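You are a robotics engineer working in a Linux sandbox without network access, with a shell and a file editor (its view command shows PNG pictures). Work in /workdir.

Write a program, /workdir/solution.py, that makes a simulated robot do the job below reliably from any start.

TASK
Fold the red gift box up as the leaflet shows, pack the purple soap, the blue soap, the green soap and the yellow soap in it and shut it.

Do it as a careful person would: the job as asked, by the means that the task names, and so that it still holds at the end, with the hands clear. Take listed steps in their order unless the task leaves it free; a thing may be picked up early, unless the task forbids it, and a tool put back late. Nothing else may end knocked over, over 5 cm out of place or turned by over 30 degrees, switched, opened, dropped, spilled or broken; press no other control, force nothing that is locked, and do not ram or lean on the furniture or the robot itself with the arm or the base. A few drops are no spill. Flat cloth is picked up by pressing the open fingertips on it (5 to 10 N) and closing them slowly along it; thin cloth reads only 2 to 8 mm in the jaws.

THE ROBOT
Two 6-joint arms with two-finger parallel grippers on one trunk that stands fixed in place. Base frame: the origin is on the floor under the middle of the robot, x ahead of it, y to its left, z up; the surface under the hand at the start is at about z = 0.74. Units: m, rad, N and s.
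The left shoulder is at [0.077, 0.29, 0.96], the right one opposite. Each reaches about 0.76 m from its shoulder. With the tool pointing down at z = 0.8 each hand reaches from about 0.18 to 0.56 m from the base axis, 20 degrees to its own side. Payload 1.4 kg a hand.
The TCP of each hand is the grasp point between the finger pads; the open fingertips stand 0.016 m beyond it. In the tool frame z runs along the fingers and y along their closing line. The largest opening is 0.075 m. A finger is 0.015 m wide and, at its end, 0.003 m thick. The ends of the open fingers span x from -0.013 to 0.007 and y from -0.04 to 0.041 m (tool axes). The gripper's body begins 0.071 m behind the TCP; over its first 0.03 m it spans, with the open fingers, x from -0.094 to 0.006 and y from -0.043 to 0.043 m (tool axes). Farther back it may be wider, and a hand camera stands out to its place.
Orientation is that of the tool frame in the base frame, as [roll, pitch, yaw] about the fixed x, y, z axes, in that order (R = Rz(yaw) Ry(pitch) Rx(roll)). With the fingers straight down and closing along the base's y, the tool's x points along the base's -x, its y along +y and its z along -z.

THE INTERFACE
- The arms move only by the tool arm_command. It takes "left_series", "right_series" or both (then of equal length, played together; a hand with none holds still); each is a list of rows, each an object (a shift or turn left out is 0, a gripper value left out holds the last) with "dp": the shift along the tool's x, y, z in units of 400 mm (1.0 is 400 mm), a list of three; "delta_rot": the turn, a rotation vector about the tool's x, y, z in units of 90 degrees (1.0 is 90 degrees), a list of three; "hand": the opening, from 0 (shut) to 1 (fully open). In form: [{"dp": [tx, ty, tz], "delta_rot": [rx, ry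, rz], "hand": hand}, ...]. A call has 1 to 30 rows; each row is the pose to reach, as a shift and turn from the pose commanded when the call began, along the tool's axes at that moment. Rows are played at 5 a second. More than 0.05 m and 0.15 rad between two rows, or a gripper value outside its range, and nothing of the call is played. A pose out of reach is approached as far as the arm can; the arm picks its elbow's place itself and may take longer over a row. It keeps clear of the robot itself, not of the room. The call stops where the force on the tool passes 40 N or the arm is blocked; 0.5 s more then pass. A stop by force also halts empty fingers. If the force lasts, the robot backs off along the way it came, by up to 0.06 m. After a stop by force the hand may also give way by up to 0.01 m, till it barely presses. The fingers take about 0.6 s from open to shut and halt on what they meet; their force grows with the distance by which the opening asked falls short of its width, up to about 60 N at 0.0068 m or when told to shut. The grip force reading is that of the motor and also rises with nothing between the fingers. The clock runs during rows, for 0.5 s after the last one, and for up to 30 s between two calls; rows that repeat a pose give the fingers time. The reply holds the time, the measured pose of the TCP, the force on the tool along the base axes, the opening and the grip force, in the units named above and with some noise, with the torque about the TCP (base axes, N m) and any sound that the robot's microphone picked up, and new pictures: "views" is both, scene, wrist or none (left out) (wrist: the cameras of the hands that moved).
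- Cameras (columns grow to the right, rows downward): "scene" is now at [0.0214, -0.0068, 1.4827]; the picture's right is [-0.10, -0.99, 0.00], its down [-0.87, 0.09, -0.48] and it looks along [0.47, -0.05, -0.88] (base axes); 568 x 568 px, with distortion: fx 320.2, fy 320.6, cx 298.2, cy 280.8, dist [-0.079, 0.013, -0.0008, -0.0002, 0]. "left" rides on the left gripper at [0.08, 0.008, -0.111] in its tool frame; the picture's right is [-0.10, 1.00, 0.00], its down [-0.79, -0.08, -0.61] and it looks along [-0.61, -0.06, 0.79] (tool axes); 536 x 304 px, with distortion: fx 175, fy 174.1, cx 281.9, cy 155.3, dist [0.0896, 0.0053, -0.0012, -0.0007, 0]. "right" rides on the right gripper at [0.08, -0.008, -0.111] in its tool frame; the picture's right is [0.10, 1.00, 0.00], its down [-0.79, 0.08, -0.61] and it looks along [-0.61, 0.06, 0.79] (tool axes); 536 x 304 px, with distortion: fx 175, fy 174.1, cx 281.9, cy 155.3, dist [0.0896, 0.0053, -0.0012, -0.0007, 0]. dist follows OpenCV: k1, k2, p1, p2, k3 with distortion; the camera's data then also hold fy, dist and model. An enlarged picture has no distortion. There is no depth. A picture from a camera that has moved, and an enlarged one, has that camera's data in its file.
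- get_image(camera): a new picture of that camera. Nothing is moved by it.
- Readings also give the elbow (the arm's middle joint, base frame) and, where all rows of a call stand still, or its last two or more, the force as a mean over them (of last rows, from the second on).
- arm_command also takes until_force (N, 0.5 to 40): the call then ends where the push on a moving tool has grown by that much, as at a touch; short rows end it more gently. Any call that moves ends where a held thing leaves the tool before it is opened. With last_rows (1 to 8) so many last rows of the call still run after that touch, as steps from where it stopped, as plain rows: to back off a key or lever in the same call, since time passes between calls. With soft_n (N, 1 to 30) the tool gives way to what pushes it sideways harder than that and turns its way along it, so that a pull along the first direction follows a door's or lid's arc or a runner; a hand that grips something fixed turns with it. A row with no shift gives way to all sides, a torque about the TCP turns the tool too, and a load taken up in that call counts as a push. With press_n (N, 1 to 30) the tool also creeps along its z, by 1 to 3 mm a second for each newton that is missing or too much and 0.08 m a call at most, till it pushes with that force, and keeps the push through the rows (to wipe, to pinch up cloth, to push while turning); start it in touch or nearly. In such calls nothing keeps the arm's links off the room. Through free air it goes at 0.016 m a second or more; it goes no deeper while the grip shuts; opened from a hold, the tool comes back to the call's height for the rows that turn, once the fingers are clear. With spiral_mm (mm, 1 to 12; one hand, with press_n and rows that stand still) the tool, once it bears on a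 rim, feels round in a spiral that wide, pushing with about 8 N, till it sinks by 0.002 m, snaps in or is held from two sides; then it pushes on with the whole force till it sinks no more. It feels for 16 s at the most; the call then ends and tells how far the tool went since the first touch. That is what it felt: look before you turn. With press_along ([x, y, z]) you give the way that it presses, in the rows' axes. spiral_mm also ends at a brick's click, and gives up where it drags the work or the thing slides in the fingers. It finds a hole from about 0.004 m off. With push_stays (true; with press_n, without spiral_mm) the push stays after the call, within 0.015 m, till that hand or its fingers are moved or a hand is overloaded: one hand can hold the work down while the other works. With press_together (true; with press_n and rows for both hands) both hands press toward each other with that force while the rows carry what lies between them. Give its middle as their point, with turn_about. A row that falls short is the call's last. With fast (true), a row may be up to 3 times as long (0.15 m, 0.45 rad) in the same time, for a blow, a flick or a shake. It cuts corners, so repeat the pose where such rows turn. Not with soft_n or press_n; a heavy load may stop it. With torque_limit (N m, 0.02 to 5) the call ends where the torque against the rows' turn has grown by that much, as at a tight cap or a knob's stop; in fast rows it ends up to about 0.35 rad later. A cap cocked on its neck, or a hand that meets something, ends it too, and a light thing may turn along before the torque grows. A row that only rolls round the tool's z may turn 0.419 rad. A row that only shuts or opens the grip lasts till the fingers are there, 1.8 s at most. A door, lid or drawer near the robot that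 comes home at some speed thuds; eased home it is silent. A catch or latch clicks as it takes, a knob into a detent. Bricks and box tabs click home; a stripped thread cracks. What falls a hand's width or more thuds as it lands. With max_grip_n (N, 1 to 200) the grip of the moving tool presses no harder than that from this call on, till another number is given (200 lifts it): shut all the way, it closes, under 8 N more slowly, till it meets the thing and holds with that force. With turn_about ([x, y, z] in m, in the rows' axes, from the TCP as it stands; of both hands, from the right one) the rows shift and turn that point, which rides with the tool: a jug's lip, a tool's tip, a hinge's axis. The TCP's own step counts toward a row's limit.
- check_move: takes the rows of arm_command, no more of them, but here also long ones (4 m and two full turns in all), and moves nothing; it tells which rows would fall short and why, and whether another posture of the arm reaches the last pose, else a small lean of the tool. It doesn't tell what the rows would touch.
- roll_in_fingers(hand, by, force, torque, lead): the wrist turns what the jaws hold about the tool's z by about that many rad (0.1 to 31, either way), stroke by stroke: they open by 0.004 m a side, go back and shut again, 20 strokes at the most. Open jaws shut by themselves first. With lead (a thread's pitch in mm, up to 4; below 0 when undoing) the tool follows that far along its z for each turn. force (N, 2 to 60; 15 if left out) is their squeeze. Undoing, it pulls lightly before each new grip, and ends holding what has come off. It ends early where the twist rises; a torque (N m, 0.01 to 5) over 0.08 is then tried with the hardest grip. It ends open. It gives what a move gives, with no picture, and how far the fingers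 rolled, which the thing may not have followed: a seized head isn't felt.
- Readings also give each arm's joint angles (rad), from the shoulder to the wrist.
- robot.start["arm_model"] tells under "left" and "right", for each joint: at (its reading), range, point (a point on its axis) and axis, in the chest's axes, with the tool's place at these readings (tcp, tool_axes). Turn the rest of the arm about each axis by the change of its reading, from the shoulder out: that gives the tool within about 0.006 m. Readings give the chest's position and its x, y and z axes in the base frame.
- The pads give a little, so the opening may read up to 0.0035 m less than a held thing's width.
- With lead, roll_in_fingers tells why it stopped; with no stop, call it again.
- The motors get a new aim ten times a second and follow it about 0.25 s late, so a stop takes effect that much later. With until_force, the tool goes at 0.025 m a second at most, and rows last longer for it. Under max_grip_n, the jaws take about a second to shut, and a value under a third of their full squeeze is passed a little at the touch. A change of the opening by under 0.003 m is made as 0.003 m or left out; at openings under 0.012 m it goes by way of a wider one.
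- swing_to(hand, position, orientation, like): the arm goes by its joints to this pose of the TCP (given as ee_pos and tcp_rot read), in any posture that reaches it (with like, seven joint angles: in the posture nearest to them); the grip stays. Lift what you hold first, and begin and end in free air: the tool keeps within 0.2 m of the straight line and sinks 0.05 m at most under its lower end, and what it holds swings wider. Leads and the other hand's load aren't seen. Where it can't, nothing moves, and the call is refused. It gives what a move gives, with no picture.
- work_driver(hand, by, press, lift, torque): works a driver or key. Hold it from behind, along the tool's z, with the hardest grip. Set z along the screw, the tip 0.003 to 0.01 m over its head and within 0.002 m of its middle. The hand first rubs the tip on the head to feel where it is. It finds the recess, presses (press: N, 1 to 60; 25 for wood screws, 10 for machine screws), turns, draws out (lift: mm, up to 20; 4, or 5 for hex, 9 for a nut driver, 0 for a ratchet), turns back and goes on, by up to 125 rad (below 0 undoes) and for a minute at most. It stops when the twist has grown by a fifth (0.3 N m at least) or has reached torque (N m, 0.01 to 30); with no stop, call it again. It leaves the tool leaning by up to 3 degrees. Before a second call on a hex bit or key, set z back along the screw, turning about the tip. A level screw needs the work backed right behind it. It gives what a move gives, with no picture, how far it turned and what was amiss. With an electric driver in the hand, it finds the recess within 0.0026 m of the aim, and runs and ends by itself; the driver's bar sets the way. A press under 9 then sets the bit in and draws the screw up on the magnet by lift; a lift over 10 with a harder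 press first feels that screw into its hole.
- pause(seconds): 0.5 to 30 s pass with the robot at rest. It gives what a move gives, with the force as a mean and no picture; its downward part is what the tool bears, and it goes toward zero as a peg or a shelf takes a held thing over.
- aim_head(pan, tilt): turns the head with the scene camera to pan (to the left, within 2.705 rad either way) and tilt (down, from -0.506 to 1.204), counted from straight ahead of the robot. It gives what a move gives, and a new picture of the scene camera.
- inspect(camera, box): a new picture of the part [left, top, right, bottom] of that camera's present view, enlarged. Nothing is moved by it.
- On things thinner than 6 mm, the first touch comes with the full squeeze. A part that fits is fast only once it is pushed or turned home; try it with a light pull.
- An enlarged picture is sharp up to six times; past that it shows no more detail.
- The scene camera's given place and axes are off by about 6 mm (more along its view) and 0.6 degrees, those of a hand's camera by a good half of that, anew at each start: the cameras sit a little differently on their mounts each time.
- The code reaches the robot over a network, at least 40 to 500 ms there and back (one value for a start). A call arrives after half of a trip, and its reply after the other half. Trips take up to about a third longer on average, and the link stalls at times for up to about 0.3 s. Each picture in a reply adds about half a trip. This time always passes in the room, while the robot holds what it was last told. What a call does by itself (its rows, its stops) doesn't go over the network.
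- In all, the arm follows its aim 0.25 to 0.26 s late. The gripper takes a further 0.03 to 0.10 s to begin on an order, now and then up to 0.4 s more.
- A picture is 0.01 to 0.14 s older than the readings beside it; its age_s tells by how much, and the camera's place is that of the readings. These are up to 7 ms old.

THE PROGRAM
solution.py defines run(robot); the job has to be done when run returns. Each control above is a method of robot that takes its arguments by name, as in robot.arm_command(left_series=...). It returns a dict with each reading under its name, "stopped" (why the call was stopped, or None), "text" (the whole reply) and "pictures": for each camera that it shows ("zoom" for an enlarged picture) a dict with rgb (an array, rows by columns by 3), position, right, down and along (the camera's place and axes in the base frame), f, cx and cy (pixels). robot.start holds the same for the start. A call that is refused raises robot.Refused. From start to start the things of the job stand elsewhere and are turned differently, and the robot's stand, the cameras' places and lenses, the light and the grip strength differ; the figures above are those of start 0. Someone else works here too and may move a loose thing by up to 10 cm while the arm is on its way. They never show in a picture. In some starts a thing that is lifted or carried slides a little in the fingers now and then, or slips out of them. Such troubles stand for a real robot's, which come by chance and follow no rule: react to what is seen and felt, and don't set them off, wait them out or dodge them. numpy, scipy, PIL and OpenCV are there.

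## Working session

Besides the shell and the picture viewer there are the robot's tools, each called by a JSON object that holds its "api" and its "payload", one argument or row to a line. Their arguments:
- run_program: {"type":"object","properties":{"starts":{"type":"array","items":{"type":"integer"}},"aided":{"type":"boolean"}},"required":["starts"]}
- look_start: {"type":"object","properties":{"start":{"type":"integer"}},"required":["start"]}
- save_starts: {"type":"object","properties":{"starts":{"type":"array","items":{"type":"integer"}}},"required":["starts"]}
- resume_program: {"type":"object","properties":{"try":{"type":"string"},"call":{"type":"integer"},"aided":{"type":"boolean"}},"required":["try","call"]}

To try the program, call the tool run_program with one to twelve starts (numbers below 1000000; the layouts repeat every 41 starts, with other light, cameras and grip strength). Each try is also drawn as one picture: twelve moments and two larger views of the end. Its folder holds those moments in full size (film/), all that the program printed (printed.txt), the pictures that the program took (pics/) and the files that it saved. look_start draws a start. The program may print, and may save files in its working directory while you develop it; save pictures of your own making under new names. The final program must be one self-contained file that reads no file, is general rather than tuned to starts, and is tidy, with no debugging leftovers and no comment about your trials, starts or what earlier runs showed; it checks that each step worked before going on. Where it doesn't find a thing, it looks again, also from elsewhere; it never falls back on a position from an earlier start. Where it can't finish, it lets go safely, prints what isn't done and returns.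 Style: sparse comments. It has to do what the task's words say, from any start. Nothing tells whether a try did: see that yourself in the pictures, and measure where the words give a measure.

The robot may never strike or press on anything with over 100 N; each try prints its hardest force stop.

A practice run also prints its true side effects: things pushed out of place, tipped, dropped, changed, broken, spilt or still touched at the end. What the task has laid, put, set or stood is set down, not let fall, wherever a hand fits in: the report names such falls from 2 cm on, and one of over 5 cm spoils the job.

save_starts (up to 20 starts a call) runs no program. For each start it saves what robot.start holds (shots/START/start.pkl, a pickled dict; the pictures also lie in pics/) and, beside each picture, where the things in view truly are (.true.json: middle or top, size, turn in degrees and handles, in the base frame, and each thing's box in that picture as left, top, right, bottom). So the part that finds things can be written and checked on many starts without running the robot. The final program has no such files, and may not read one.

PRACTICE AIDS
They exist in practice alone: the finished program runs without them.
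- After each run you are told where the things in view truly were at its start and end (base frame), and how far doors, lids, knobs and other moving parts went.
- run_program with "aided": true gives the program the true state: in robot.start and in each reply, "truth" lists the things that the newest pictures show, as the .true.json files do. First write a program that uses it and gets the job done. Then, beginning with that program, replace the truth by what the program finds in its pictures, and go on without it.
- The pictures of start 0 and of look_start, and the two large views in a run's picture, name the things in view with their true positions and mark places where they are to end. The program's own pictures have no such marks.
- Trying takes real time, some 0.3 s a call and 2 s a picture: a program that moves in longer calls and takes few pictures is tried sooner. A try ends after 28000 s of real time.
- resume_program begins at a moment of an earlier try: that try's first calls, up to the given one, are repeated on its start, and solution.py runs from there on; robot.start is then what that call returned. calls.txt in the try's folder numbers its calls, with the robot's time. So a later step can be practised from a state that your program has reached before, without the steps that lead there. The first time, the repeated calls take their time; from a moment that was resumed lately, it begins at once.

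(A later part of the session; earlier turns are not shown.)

```bash
cd /workdir
cat /tmp/dryA.txt | cut -c1-150; cat dev/lg.sh; sed -n '/before wing-/,$p' runs/099_start140/log.txt | cut -c1-200 | head -40
```

```text
3 p0L p2R hookL80/60 drag[170,45] s s f T f T f f b T b w w f l b PK0L PK1L PK2L PK3L shut OK | 299 65s
5 p2L p3R s T s f f T f f b T b REPLAN hookL30/40 REPLAN T REPLAN p3R p0L w T w f l T T b PK0L PK1L PK2L PK3R shut OK | 318 545s
7 hookL80/40 p0L p1L p3L drag[170,135] s s f T f T f T f b T b w w T f l b PK0L PK1L PK2L PK3L shut OK | 313 143s
8 p1L p2R hookL20/40 p3L hookR80/65 p0R p0L drag[145,45] s s f T f f f b T b w w f l b PK0L PK1L PK2R PK3L shut OK | 323 63s
9 p1L p3L p0R s T s f f T f f b T b w w f l b PK0R PK1L PK2R PK3L shut OK | 289 74s
12 p2L p0L drag[120,0] s T s f T f T f f b b T w w f l b PK0L PK1L PK2L PK3L shut OK | 295 125s
16 p0L p1L p3L p2R p2L drag[145,135] s s f T f f f b T b w w f l b PK0L PK1L PK2L PK3L shut OK | 309 71s
25 hookL80/41 p2L p0L p1L drag[145,90] s T s f T f T f f b T b w w f l b PK0L PK1L PK2L PK3L T shut OK | 311 101s
29 p0L p3L drag[170,135] s T s f T f T f f b b T w w f l b PK0L PK1L PK2L PK3L shut OK | 296 72s
30 p2L p0L p1L drag[145,180] s s f T f T f T f b T b w w T f l b PK0L PK1L PK2L PK3L shut OK | 308 97s
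31 p0L p3R hookL80/65 p2L p3L s s f T f f f b T b w w f l b PK0L PK1L PK2L PK3L shut OK | 301 40s
33 hookL80/53 p3L p0L drag[145,45] s s f T f f f b T b w w f l b PK0L PK1L PK2R PK3L shut OK | 295 51s
34 p0L p2R hookL80/65 hookL20/41 s T s f T f f f b T b w T w T f l b PK0L PK1L PK2L hookL80/40 PK3L shut OK | 312 143s
35 p0L p1L p3L drag[170,45] s T s T f f T f f b T b w w f l b PK0L PK1L PK2L PK3L shut OK | 302 95s
36 p2L hookL80/63 p0L p3L s T s T f f T f f b T b w w f l b PK0L PK1L PK2L PK3L shut OK | 300 111s
37 p2R p3L p0L s T s f T f T f f b T b w w f l b PK0L PK1L PK2L PK3L shut OK | 292 82s
38 p1L p2L p0L p3L drag[170,135] s T s f T f T f T f b T b w w f l b PK0L PK1L PK2L PK3L T shut OK | 317 122s
39 p1L s T s f T f T f f b b T w w f l b PK0L PK1L PK2L PK3L shut OK | 282 94s
40 p0L p2L hookL80/41 p3L drag[145,135] s s f T f T f f b T b T w w f l b PK0L PK1L PK2L PK3L shut OK | 311 105s
22 p0L p3R p2L p1L s T s f T f T f f b T b w w f l b PK0L PK1L PK2L PK3R shut OK | 298 81s
23 p0L p2L drag[170,0] s s f T f T f f b T b w w f l b PK0L PK1L PK2L PK3L T shut OK | 292 71s
24 p3L p0R p0L hookL80/40 p1L p2L drag[120,90] s s f T f T f f b T b w w f l b PK0L PK1L PK2R PK3L shut OK | 320 70s
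26 drag[120,0] s T s f T f T f f b b T w w f l b PK0L PK1L PK2L PK3L shut OK | 282 83s
27 p0L p1L p3L p2L s T s f T f T f T f b T b w w f l b PK0L PK1L PK2L PK3L T shut OK | 306 107s
28 p2R p3L p0L p1L s s f T f f f b T b w w f l b PK0L PK1L PK2L PK3L shut OK | 292 44s
0 p2R p1L p3L p0L drag[120,45] s s f T f T f f b b T w w f l b PK0L PK1L PK2R PK3L shut OK | 304 54s
1 p1L p2L p3L drag[170,45] s T s f T f T f f b T b w w f l b PK0L PK1L PK2L PK3L shut OK | 299 91s
2 p3L p1L s T s f T f T f f b T b w w f l b PK0L PK1L PK2L PK3L shut OK | 288 84s
#!/bin/bash
# dev/lg.sh RUN FROM TO : condensed log between call numbers
awk -v a=$2 -v b=$3 '{n=0; if ($1 ~ /^[0-9]+$/) n=$1; else if ($1=="CK"||$1=="box"||$1=="!") n=$2; if (n>0) cur=n} cur>=a && cur<=b' /workdir/runs/$1*/log.txt | grep -v "^## VIS" | sed 's/ x\[0 0 0\]//; s/ L\[0 0 0\]//; s/ t=[0-9]* clock=[0-9]*//; s/^ *//; s/  */ /g; s/ t-\?[01]\b//g; s/ d \[ \?-\?[01]\. -\?[01]\.\]//; s/(the readings.*//; s/front [0-9/]* rim [0-9/]* inner [0-9/]* side+ [0-9/]* fe+ [89][0-9/]* //' | cut -c1-${4:-190}
CK 425 before wing- t=1557 clock=832
  job wing- right z [ 0.04 -0.17 -0.98] x [ 0.   1.  -0.2] p [-98. 252.] | pin [ 16. 256.] [-0.59 -0.53 -0.61] from 0
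     429 4  0  w58 g0 e[-3 -1 2] L[0 0 0] x[0 0 0] F[0 0 0] t2 | e[0 2 0] F[1 -1 8] t-1
     430 6 table 0  w58 g0 e[-1 1 3] L[0 0 -4] x[0 0 0] F[-2 -4 12] t0 | e[-1 2 0] F[2 0 9] t-1
     431 8 table 0  w58 g0 e[-3 1 0] L[0 0 -13] x[0 0 0] F[0 -1 20] t0 | e[-1 2 1] F[-2 0 15] t-1
     432 13 press 0  w57 g0 e[2 3 -1] L[9 0 -11] x[0 0 0] F[-11 0 18] t0 | e[-1 1 0] F[4 1 19] t-1
     433 14 press 0  w57 g0 e[2 3 -1] L[9 0 -20] x[0 0 0] F[-10 0 27] t1 | e[-1 1 0] F[3 -1 18] t-1
     434 24 press 0  w56 g15 e[2 3 -1] L[9 0 -20] x[0 0 0] F[-10 -2 25] t2 | e[-1 1 0] F[2 0 18] t-1
     435 28 press 12  w55 g16 e[2 3 -1] L[9 0 -14] x[0 0 0] F[-9 -2 18] t2 | e[-1 1 0] F[3 0 19] t-1
     437 31  27 true 26 d [ 1. -3.] w51 g11 e[-1 2 0] L[9 0 -13] x[0 0 0] F[-8 -3 17] t2 | e[-1 1 0] F[4 0 19] t-1
     438 37  7  w50 g0 e[0 2 2] L[0 0 0] x[0 0 0] F[-1 -1 1] t2 | e[0 1 0] F[-2 0 17] t-1
     439 39 table 7  w50 g0 e[1 3 0] L[0 0 -5] x[0 0 0] F[2 2 7] t0 | e[0 1 0] F[-3 1 16] t-1
     441 49 held 28 true 24 d [ 2. -3.] w50 g4 e[3 1 -3] L[9 0 1] x[0 0 0] F[-10 1 -1] t0 | e[0 0 0] F[4 -1 21] t-1
     442 51  42  w46 g3 e[1 2 -4] L[6 0 0] x[0 0 3] F[-6 0 -2] t0 | e[2 0 0] F[1 -1 18] t-1
     443 52  55  w40 g2 e[-1 1 -1] L[4 0 0] x[0 0 5] F[-3 1 -5] t0 | e[1 -1 0] F[-1 1 18] t-1
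     444 53  70  w35 g2 e[-3 1 2] L[3 0 0] x[0 0 6] F[-4 3 -3] t0 | e[2 -1 0] F[-1 0 19] t-1
     445 54  85  w30 g3 e[-8 1 3] L[4 0 -1] x[0 0 4] F[-9 -4 0] t0 | e[1 1 0] F[2 0 19] t-1
     446 54  85  w30 g2 e[-1 0 3] L[4 0 -1] x[2 -1 2] F[-4 4 2] t0 | e[1 2 0] F[4 -1 20] t-1
     447 55  100  w30 g2 e[8 -1 -3] L[5 0 -2] x[2 -1 -1] F[-6 -4 3] t0 | e[2 1 0] F[4 -2 18] t-1
     448 56  114  w30 g2 e[6 -1 -3] L[5 0 -3] x[1 -1 2] F[-6 -2 2] t0 | e[2 1 0] F[0 1 19] t-1
     449 57  127  w30 g2 e[1 -1 -1] L[4 0 -5] x[0 0 4] F[-5 -3 5] t0 | e[2 0 1] F[-1 -1 18] t-1
     450 58  138  w30 g2 e[1 -1 1] L[4 0 -6] x[-1 0 5] F[-4 -4 5] t0 | e[1 0 1] F[0 0 19] t-1
     451 59  148  w30 g1 e[0 -1 1] L[3 0 -6] x[-1 0 4] F[-2 1 6] t0 | e[3 -1 -1] F[-1 2 20] t-1
     452 60  162  w30 g0 e[1 -1 0] L[2 0 -8] x[-1 0 3] F[0 -1 6] t0 | e[3 -1 -1] F[-2 1 16] t-1
     454 61 deepest 172 true 167 d [ 4. -3.] w30 g2 e[1 -1 1] L[1 0 -13] x[-1 0 3] F[0 0 17] t0 | e[2 -1 -1] F[-3 1 17] t-1
     455 72  100  w30 g0 e[2 -1 -3] L[0 0 0] x[0 0 0] F[1 1 -1] t0 | e[1 -1 1] F[-3 2 -3] t-1
  ! 457 heard: thud
## FAILED the box is not to be seen as it should stand
Traceback (most recent call last):
  File "solution.py", line 2755, in run
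    try: MAIN(s); brief('DONE')
         ~~~~^^^
  File "solution.py", line 2763, in <lambda>
    CHUNK=99; LOOK_AWAY=False; WATCH=1; ALSO=[]; MAIN=lambda s:do_the_job(s)
                                                               ~~~~~~~~~~^^^
  File "solution.py", line 2588, in do_the_job
    fold(rig, name, jobs, plan)
    ~~~~^^^^^^^^^^^^^^^^^^^^^^^
  File "solution.py", line 2573, in fold
    look(rig, earlier)
```

View /workdir/runs/099_start140/film.png

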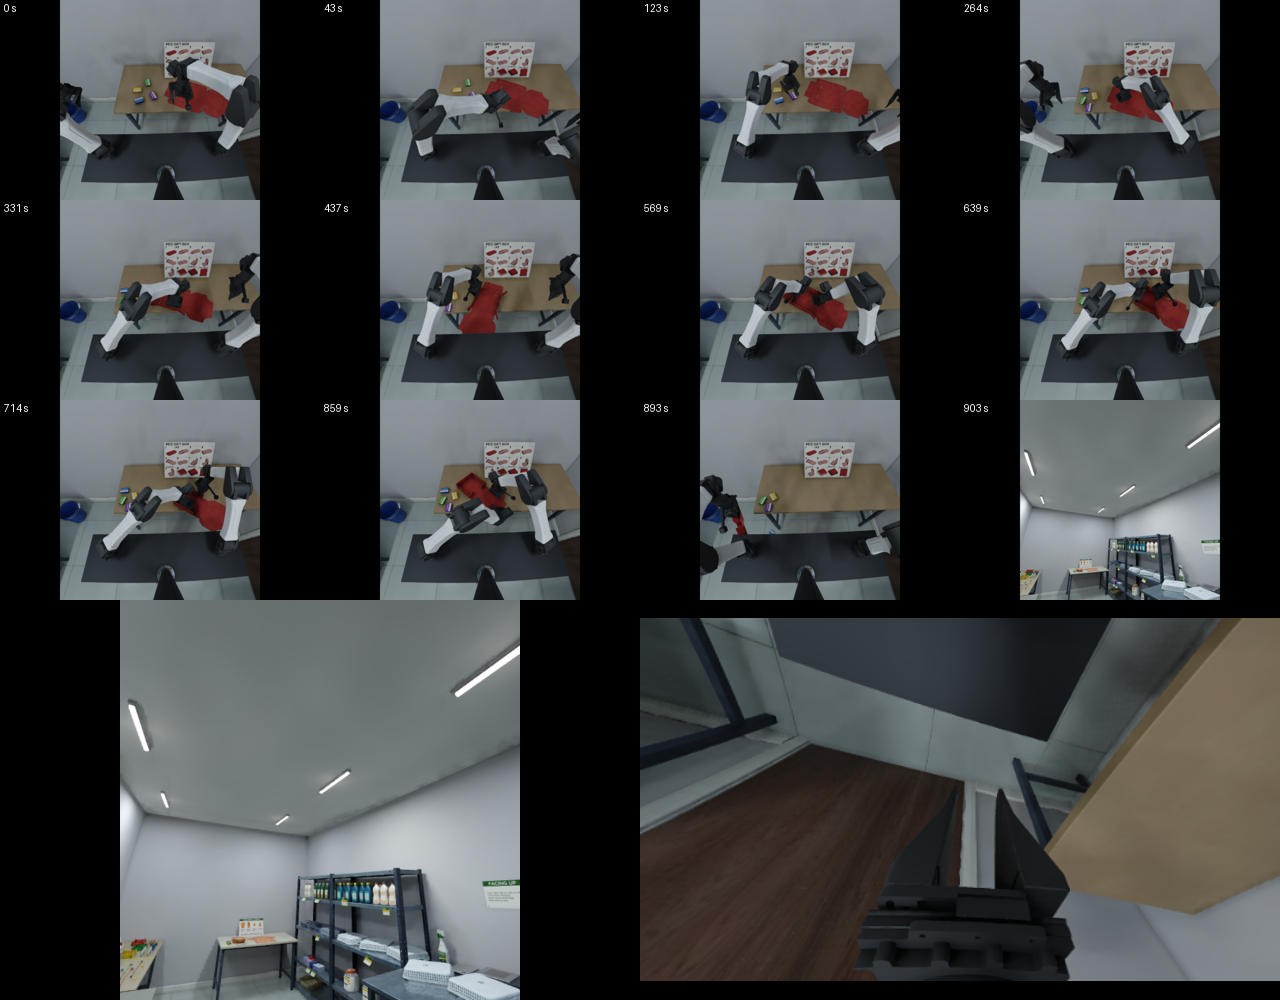

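```bash
cd /workdir && ls runs/099_start140/film runs/099_start140/pics | tail -28 | tr '\n' ' '; tail -18 runs/099_start140/calls.txt | cut -c1-110; cat dev/mont.py
```

```text
462_zoom.json 462_zoom.png 465_zoom.json 465_zoom.png 474_scene.json 474_scene.png 478_scene.json 478_scene.png 491_scene.json 491_scene.png 495_zoom.json 495_zoom.png 496_scene.json 496_scene.png 499_zoom.json 499_zoom.png 500_scene.json 500_scene.png 502_zoom.json 502_zoom.png 503_scene.json 503_scene.png 505_zoom.json 505_zoom.png 506_scene.json 506_scene.png 507_scene.json 507_scene.png 453 877.5 s arm_command
454 877.6 s get_image
455 880.6 s arm_command
456 883.1 s arm_command
457 887.6 s arm_command
458 887.7 s inspect
459 888.5 s get_image
460 891.0 s arm_command
461 891.8 s arm_command
462 892.0 s inspect
463 892.8 s get_image
464 894.4 s arm_command
465 894.5 s inspect
466 895.4 s get_image
467 898.6 s arm_command
468 898.8 s inspect
469 899.6 s get_image
470 903.1 s aim_head
import sys,cv2,numpy as np
# usage: mont.py cols width files...
cols=int(sys.argv[1]); w=int(sys.argv[2]); ims=[]
for f in sys.argv[3:]:
    im=cv2.imread(f); im=cv2.resize(im,(w,int(im.shape[0]*w/im.shape[1])),interpolation=cv2.INTER_AREA if w<im.shape[1] else cv2.INTER_CUBIC)
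    g=np.percentile(im,97); im=(255*np.clip(im/max(g,60),0,1)**0.75).astype(np.uint8)
    cv2.putText(im,f.split('/')[-1][:-4],(3,14),0,0.5,(0,255,255),1); ims.append(im)
rows=[]
for i in range(0,len(ims),cols):
    r=ims[i:i+cols]; h=max(x.shape[0] for x in r)
    r=[np.pad(x,((0,h-x.shape[0]),(0,0),(0,0))) for x in r]+[np.zeros((h,w,3),np.uint8)]*(cols-len(r))
    rows.append(np.hstack(r))
cv2.imwrite('/workdir/pics/m.png',np.vstack(rows))
```

```bash
cd /workdir && cd runs/099_start140/pics && python /workdir/dev/mont.py 4 330 465_zoom.png 491_scene.png 495_zoom.png 496_scene.png
```

```text
(no output)
```

View /workdir/pics/m.png

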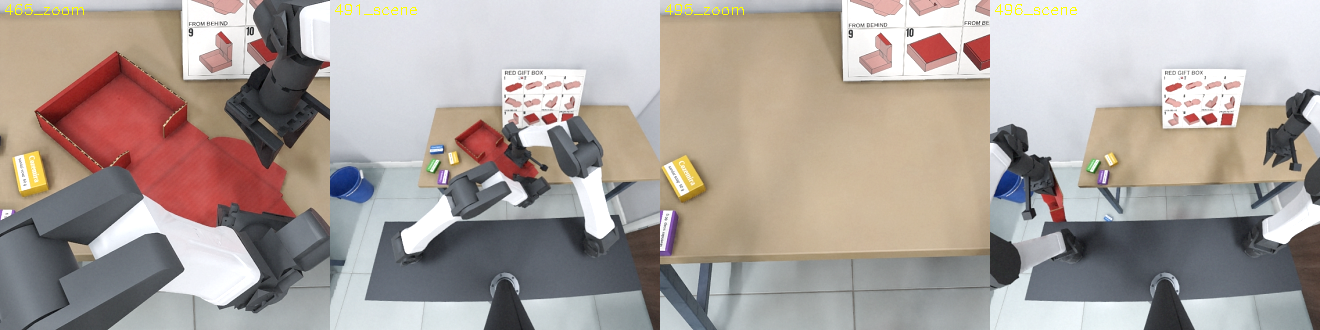

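```bash
cd /workdir && echo 127; dev/lg.sh 099_start127 688 728 170 | grep -v "^box" | head -32; echo 136; dev/lg.sh 099_start136 660 670 170 | grep -v "^box"; dev/lg.sh 099_start136 485 492 170 | grep -v "^box"
```

```text
127
CK 691 before back
job back right z [-0.17 -0.73 -0.66] x [ 1. -0.1 -0.1] p [ 0. 91.] | pin [ 0. -95.] [-0.54 0.54 -0.65] from 13,35,65
! 695 stopped in row 13 (right hand): the force on the tool passed its limit at 48 N 
soap purple 122,409,7 moved 2 err [ 8. -8. 0.] -2 []
CK 704 tow_box
tow_box 145,451,8 -> 145,406,11
CK 709 before back
job back right z [-0.17 -0.73 -0.66] x [ 1. -0.1 -0.1] p [ 0. 90.] | pin [ 0. -94.] [-0.47 0.61 -0.63] from 6,43,65
! 713 stopped in row 13 (right hand): the force on the tool passed its limit at 48 N 
soap purple 126,402,7 moved 1 err [ 9. -9. 0.] -2 []
CK 722 before back
job back right z [ 0.17 -0.73 -0.66] x [-1. -0.1 -0.1] p [ 0. 91.] | pin [ 0. -95.] [-0.64 0.48 -0.6 ] from 8,41,67
! 726 stopped in row 13 (right hand): the force on the tool passed its limit at 48 N 
136
CK 664 before back
job back right z [-0.17 -0.73 -0.66] x [ 1. -0.1 -0.1] p [ 0. 91.] | pin [ 0. -95.] [-0.5 0.58 -0.64] from 7,37,66
! 668 stopped in row 13 (right hand): the force on the tool passed its limit at 52 N 
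CK 486 before lid
job lid right z [ 0. -0.53 -0.85] x [1. 0. 0.] p [ 0. 269.] | pin [ -8. -53.] [ 0.02 0.03 -1. ] from 0,66
490 4 0,66 w72 g0 e[-3 -2 -1] F[1 2 2] | e[0 1 2] F[-2 -1 11] t-5
! 491 stopped in row 11 (left hand): the force on the tool passed its limit at 40 N 
```

```bash
cd /workdir && echo 127; dev/lg.sh 099_start127 344 358 170 | cut -c1-170| head -16; dev/lg.sh 099_start127 396 420 170 | cut -c1-150| grep -v "^box" | head -22; echo 133;  dev/lg.sh 099_start133 280 362 170 | grep -v "^box\|^press\|^[0-9]* [0-9] w0\|press w0" | cut -c1-150| head -26
```

```text
127
346 4 39,6,14 w60 g0 e[0 1 1] F[0 -1 2] t-2 | e[0 -1 3] F[-1 0 17]
347 11 88,10,94 w56 g0 e[-17 -22 13] L[0 -1 -4] F[4 -6 19] t-3 | e[2 1 3] F[-2 -1 28] t2
348 11 88,10,94 w58 g0 e[-17 -24 11] L[0 -1 -4] x[-3 0 -7] F[5 -6 24] t-3 | e[1 -1 3] F[-3 4 24] t3
349 11 88,10,94 w58 g0 e[-18 -23 11] L[0 -1 -4] x[-4 0 -7] F[5 -6 23] t-3 | e[1 0 3] F[-5 -1 24] t3
350 11 88,10,94 w58 g0 e[-18 -23 11] L[0 -1 -4] x[-4 0 -7] F[5 -6 23] t-3 | e[1 0 3] F[-5 0 22] t3
351 13 88,11,108 w54 g0 e[-16 -23 14] L[0 -2 -4] x[-4 0 -7] F[11 -7 28] t-3 | e[1 0 3] F[-4 2 21] t4
352 13 88,11,108 w54 g0 e[-16 -23 14] L[0 -2 -4] x[-3 0 -7] F[10 -5 29] t-3 | e[1 0 3] F[-4 2 22] t4
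353 13 88,11,108 w54 g0 e[-16 -22 14] L[0 -2 -4] x[-3 0 -7] F[10 -6 30] t-3 | e[1 0 3] F[-4 4 22] t4
354 13 88,11,108 w54 g0 e[-16 -22 14] L[0 -2 -4] x[-3 0 -7] F[10 -5 31] t-3 | e[1 0 3] F[-4 2 21] t4
! 355 stopped in row 2 (left hand): the force on the tool passed its limit at 47 N 
398 4 49,11,25 w60 g0 e[0 -1 1] F[1 1 1] | e[-3 0 3] F[-1 0 14]
399 11 88,11,94 w57 g0 e[-2 2 10] L[0 -1 -4] F[3 -1 21] | e[-2 1 3] F[-2 -2 26]
400 11 88,11,94 w57 g0 e[-1 2 7] L[0 -1 -4] x[-2 0 -8] F[3 -3 29] | e[-2 2 3] F[-5 -2 23]
401 13 88,11,108 w54 g0 e[1 3 10] L[0 -2 -4] x[-2 0 -8] F[5 -1 31] | e[-2 2 3] F[-4 -2 23]
402 13 88,11,108 w54 g0 e[0 3 10] L[0 -2 -4] x[-2 0 -8] F[6 -2 31] | e[-3 1 3] F[-4 -3 21]
403 13 88,11,108 w54 g0 e[1 4 9] L[0 -2 -4] x[-2 0 -8] F[5 -1 30] | e[-3 1 3] F[-3 -2 21]
404 13 88,11,108 w54 g0 e[0 4 8] L[0 -2 -4] x[-2 0 -8] F[5 -2 31] | e[-3 1 3] F[-4 -2 22] t2
! 405 stopped in row 2 (left hand): the force on the tool passed its limit at 42 N 
soap blue 50,605,-40 moved 0 err [-3. -8. 0.] 2 []
soap green 128,645,-135 moved 0 err [-3. -7. 0.] 1 []
CK 411 before front
job front left z [-0.34 0. -0.94] x [ 0.9 0. -0.3] p [ 46. -85.] | pin [-23. 57.] [ 0.43 -0.02 -0.9 ] from 55,17,34
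415 4 55,17,34 w60 g0 e[-1 0 2] F[0 0 2] | e[-3 -2 3] F[-3 -2 20] t-2
416 10 88,17,78 w60 g0 e[-1 -2 0] L[0 0 -3] F[-1 0 5] t-2 | e[-2 0 4] F[-1 -2 27]
417 12 88,17,94 w60 g0 e[0 -1 3] L[0 -1 -4] F[-1 1 8] t-2 | e[-2 1 4] F[-4 -2 26]
418 14 88,17,108 w55 g0 e[-1 1 6] L[0 -2 -3] x[-1 0 -4] F[3 1 16] t-2 | e[-3 -1 4] F[-2 -1 23]
419 16 88,17,120 w48 g1 e[-3 7 5] L[0 -3 -3] x[-2 0 -8] F[4 3 17] t-2 | e[-3 0 3] F[-4 -3 22]
420 18 89,17,128 w42 g3 e[-4 8 4] L[0 -3 -2] x[-2 -1 -8] F[1 5 14] t-2 | e[-3 0 4] F[-3 -3 21]
133
280 13 88,11,108 w56 g0 e[-14 -30 15] L[0 -2 -4] x[-5 0 -7] F[8 -3 18] t-2 | e[2 2 0] F[-5 -2 20]
281 13 88,11,108 w56 g0 e[-14 -30 15] L[0 -2 -4] x[-5 0 -7] F[8 -4 18] t-2 | e[2 2 0] F[-5 -1 20]
282 15 88,12,120 w48 g0 e[-14 -26 20] L[0 -3 -3] x[-5 0 -7] F[13 -1 27] t-2 | e[2 1 0] F[-5 -1 20]
283 15 88,12,120 w48 g0 e[-16 -30 16] L[0 -3 -3] x[-5 0 -7] F[1 -7 15] t-2 | e[2 2 0] F[-4 -1 20]
284 15 88,12,120 w48 g0 e[-16 -30 16] L[0 -3 -3] x[-5 0 -7] F[2 -7 14] t-2 | e[2 2 0] F[-5 -1 21]
285 15 88,12,120 w48 g0 e[-16 -30 16] L[0 -3 -3] x[-5 0 -7] F[2 -7 14] t-2 | e[2 2 0] F[-5 -1 22]
286 17 89,15,128 w41 g0 e[-15 -31 16] L[0 -3 -2] x[-5 0 -7] F[5 -6 12] t-2 | e[2 2 0] F[-5 -1 20]
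287 17 89,15,128 w41 g0 e[-15 -31 16] L[0 -3 -2] x[-5 0 -7] F[3 -5 11] t-2 | e[2 2 0] F[-6 -3 19]
288 17 89,15,128 w41 g0 e[-15 -30 16] L[0 -3 -2] x[-5 0 -7] F[3 -6 12] t-2 | e[2 2 0] F[-6 -3 20]
289 17 89,15,128 w41 g0 e[-15 -30 15] L[0 -3 -2] x[-5 0 -7] F[4 -6 11] t-2 | e[2 2 0] F[-5 -2 20]
290 19 90,22,130 w34 g0 e[-14 -31 15] L[0 -4 -2] x[-5 0 -7] F[3 -5 10] t-2 | e[2 2 0] F[-5 -1 20]
291 21 90,32,130 w28 g0 e[-13 -29 13] L[0 -4 -1] x[-5 0 -7] F[3 -3 8] t-2 | e[2 2 0] F[-5 -1 19]
293 32 latch 90,90,90 true 61,4,18,83,85 d [-5. 55.] w12 g0 e[8 -1 -5] L[0 0 -3] F[1 -1 2] t-2 | e[1 2 -2] F[0 -1 -2]
true 36,3,17
true 36,3,17
true 36,3,17
true 36,2,16
true 37,2,16
true 37,2,16
330 47 90,90,90 w34 g0 e[3 1 -5] F[-1 -1 -1] t-2 | e[1 1 -2] F[0 -1 -2]
CK 337 tow_box
tow_box 202,143,9 -> 195,221,-11
CK 342 before front
job front left z [-0.64 0. -0.77] x [ 0.8 0. -0.6] p [ 46. -83.] | pin [-6. 60.] [ 0.07 -0.17 -0.98] from 43,6,13
346 4 43,6,13 w60 g0 e[-1 -1 0] F[0 1 2] t-3 | e[-1 3 0] F[-1 -1 10]
347 11 88,10,94 w57 g0 e[-8 -13 10] L[0 -1 -4] F[2 -2 9] t-3 | e[1 3 0] F[-2 0 24]
```

```bash
cd /workdir && dev/lg.sh 099_start133 262 279 200 | grep -v "^soap" | cut -c1-170| head -9; dev/lg.sh 099_start133 331 336 200 | grep "^box" | cut -c1-120;  dev/lg.sh 099_start127 338 345 200 | grep "job" | cut -c1-130;dev/lg.sh 099_start127 356 360 200 | grep "^box" | cut -c1-120; echo 129; dev/lg.sh 099_start129 322 345 200 | grep -v "^soap" | cut -c1-130| head -9; for s in 134 136 138 140 141 142; do grep -h -m1 -B2 "88,1[01],94" runs/099_start$s/log.txt | sed 's/  */ /g' | cut -c1-100 | sed -n '3p'; grep -h -B3 -m1 "88,1[01],94" runs/099_start$s/log.txt | grep job | cut -c1-90; done
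```

```text
CK 264 tow_box
tow_box 146,306,11 -> 195,221,-11
box 269 198,225,-11 moved [-2. -4.] 0.3 err [-0. 0.] 0.1 [0.02] front 40 rim 5 inner 11 side+ 81 fe+ 75 be+ -35/-36 side- 82/82 fe- 84/85 be- -37/-36
CK 269 before front
job front left z [-0.64 0. -0.77] x [ 0.8 0. -0.6] p [ 46. -83.] | pin [-45. 17.] [ 0.02 -0.2 -0.98] from 40,5,11
273 4 40,5,11 w60 g0 e[1 -1 3] F[1 1 1] | e[-1 1 1] F[0 -1 13] t-2
274 11 88,10,94 w56 g0 e[-12 -27 13] L[0 -1 -4] F[1 -5 9] t-2 | e[0 1 0] F[0 0 24]
275 11 88,10,94 w56 g0 e[-13 -28 9] L[0 -1 -4] x[-5 0 -7] F[2 -6 9] t-2 | e[2 1 0] F[-5 1 24]
276 11 88,10,94 w56 g0 e[-13 -28 9] L[0 -1 -4] x[-5 0 -6] F[1 -5 10] t-2 | e[2 1 0] F[-5 1 24]
box 334 202,143,9 moved [ 9. 81.] 20.3 err [-1. -1.] 0.3 [0.09, 0.02] front 43/44 rim 6 inner 14 side+ 81/81 fe+ 77 be+ 
job front left z [-0.5 0. -0.87] x [ 0.9 0. -0.5] p [ 46. -83.] | pin [-25. 57.] [ 0.2 0.05 -0.98] from 39,6,14
box 360 195,106,7 moved [ 3. 33.] 5.8 err [-0. -1.] -0.2 [0.03] be+ -9/-11 side- 78/77 fe- 80/81 be- -23/-22
129
323 22 deepest 84,32,10 true 86,15,17 d [2. 1.] w30 g0 e[-1 -2 0] L[0 2 -3] x[0 -2 2] F[-4 2 2] t-2 | e[-2 3 0] F[-2 -2 23]
324 30 42,31,13 w30 g0 e[-1 1 -4] F[-2 1 -1] t-2 | e[0 1 0] F[3 1 -2]
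box 327 142,-125,-11 moved [-1. 0.] -0.3 err [2. 0.] 0.2 [0.18] front 40 rim 6 inner 14 back 0/3 lid 0/2 flap 0/-34 side+ 78/78 fe
CK 328 before front
job front left z [-0.64 0. -0.77] x [ 0.8 0. -0.6] p [ 46. -83.] | pin [16. 69.] [ 0.08 -0.21 -0.98] from 40,6,14
332 4 40,6,14 w60 g0 e[-4 4 1] F[0 0 2] t-3 | e[-3 2 0] F[-1 -2 12] t-2
333 4 40,6,14 w60 g0 e[0 0 -2] F[-1 1 0] t-4 | e[-3 2 0] F[-2 -2 13] t-2
334 11 88,10,94 w56 g0 e[-15 -19 15] L[0 -1 -4] F[3 -6 20] t-2 | e[-3 3 -1] F[-1 -2 23]
335 11 88,10,94 w58 g0 e[-20 -20 14] L[0 -1 -4] x[-4 2 -7] F[4 -8 20] t-2 | e[0 3 -1] F[-5 0 22]
 284 11 88,10,94 w57 g0 e[-1 0 2] L[0 -1 -4] x[0 0 0] F[1 0 9] t-3 | e[-1 -1 1] F[-1 -1 21] t-0
  job front left z [-0.34  0.   -0.94] x [ 0.9  0.  -0.3] p [ 46. -83.] | pin [-10.  48.] 
 302 11 88,10,94 w57 g0 e[2 0 2] L[0 -1 -4] x[0 0 0] F[1 0 10] t-1 | e[2 2 2] F[-3 -1 20] t-1
  job front left z [-0.34  0.   -0.94] x [ 0.9  0.  -0.3] p [ 46. -83.] | pin [-6. 48.] [ 
 227 11 88,10,94 w58 g1 e[0 1 3] L[0 -1 -4] x[0 0 0] F[-1 -1 8] t1 | e[0 2 0] F[0 -1 22] t0
  job front left z [-0.34  0.   -0.94] x [ 0.9  0.  -0.3] p [ 46. -83.] | pin [-41.  53.] 
 308 11 88,10,94 w57 g0 e[-3 -1 5] L[0 -1 -4] x[0 0 0] F[5 -2 13] t-7 | e[3 2 0] F[-2 1 26] t-0
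  job front left z [-0.5   0.   -0.87] x [ 0.9  0.  -0.5] p [ 46. -83.] | pin [-1. 42.] [ 
 298 11 88,10,94 w57 g0 e[-1 -1 5] L[0 -1 -4] x[0 0 0] F[4 -1 15] t-4 | e[-3 0 0] F[-4 -2 23] t1
  job front left z [-0.5   0.   -0.87] x [ 0.9  0.  -0.5] p [ 23. -83.] | pin [12. 38.] [ 
 234 11 88,10,94 w60 g0 e[1 1 7] L[0 -1 -4] x[0 0 0] F[-1 0 8] t1 | e[-3 -2 -2] F[1 0 17] t-2
  job front left z [-0.34  0.   -0.94] x [ 0.9  0.  -0.3] p [ 46. -83.] | pin [-61.  65.] 
```

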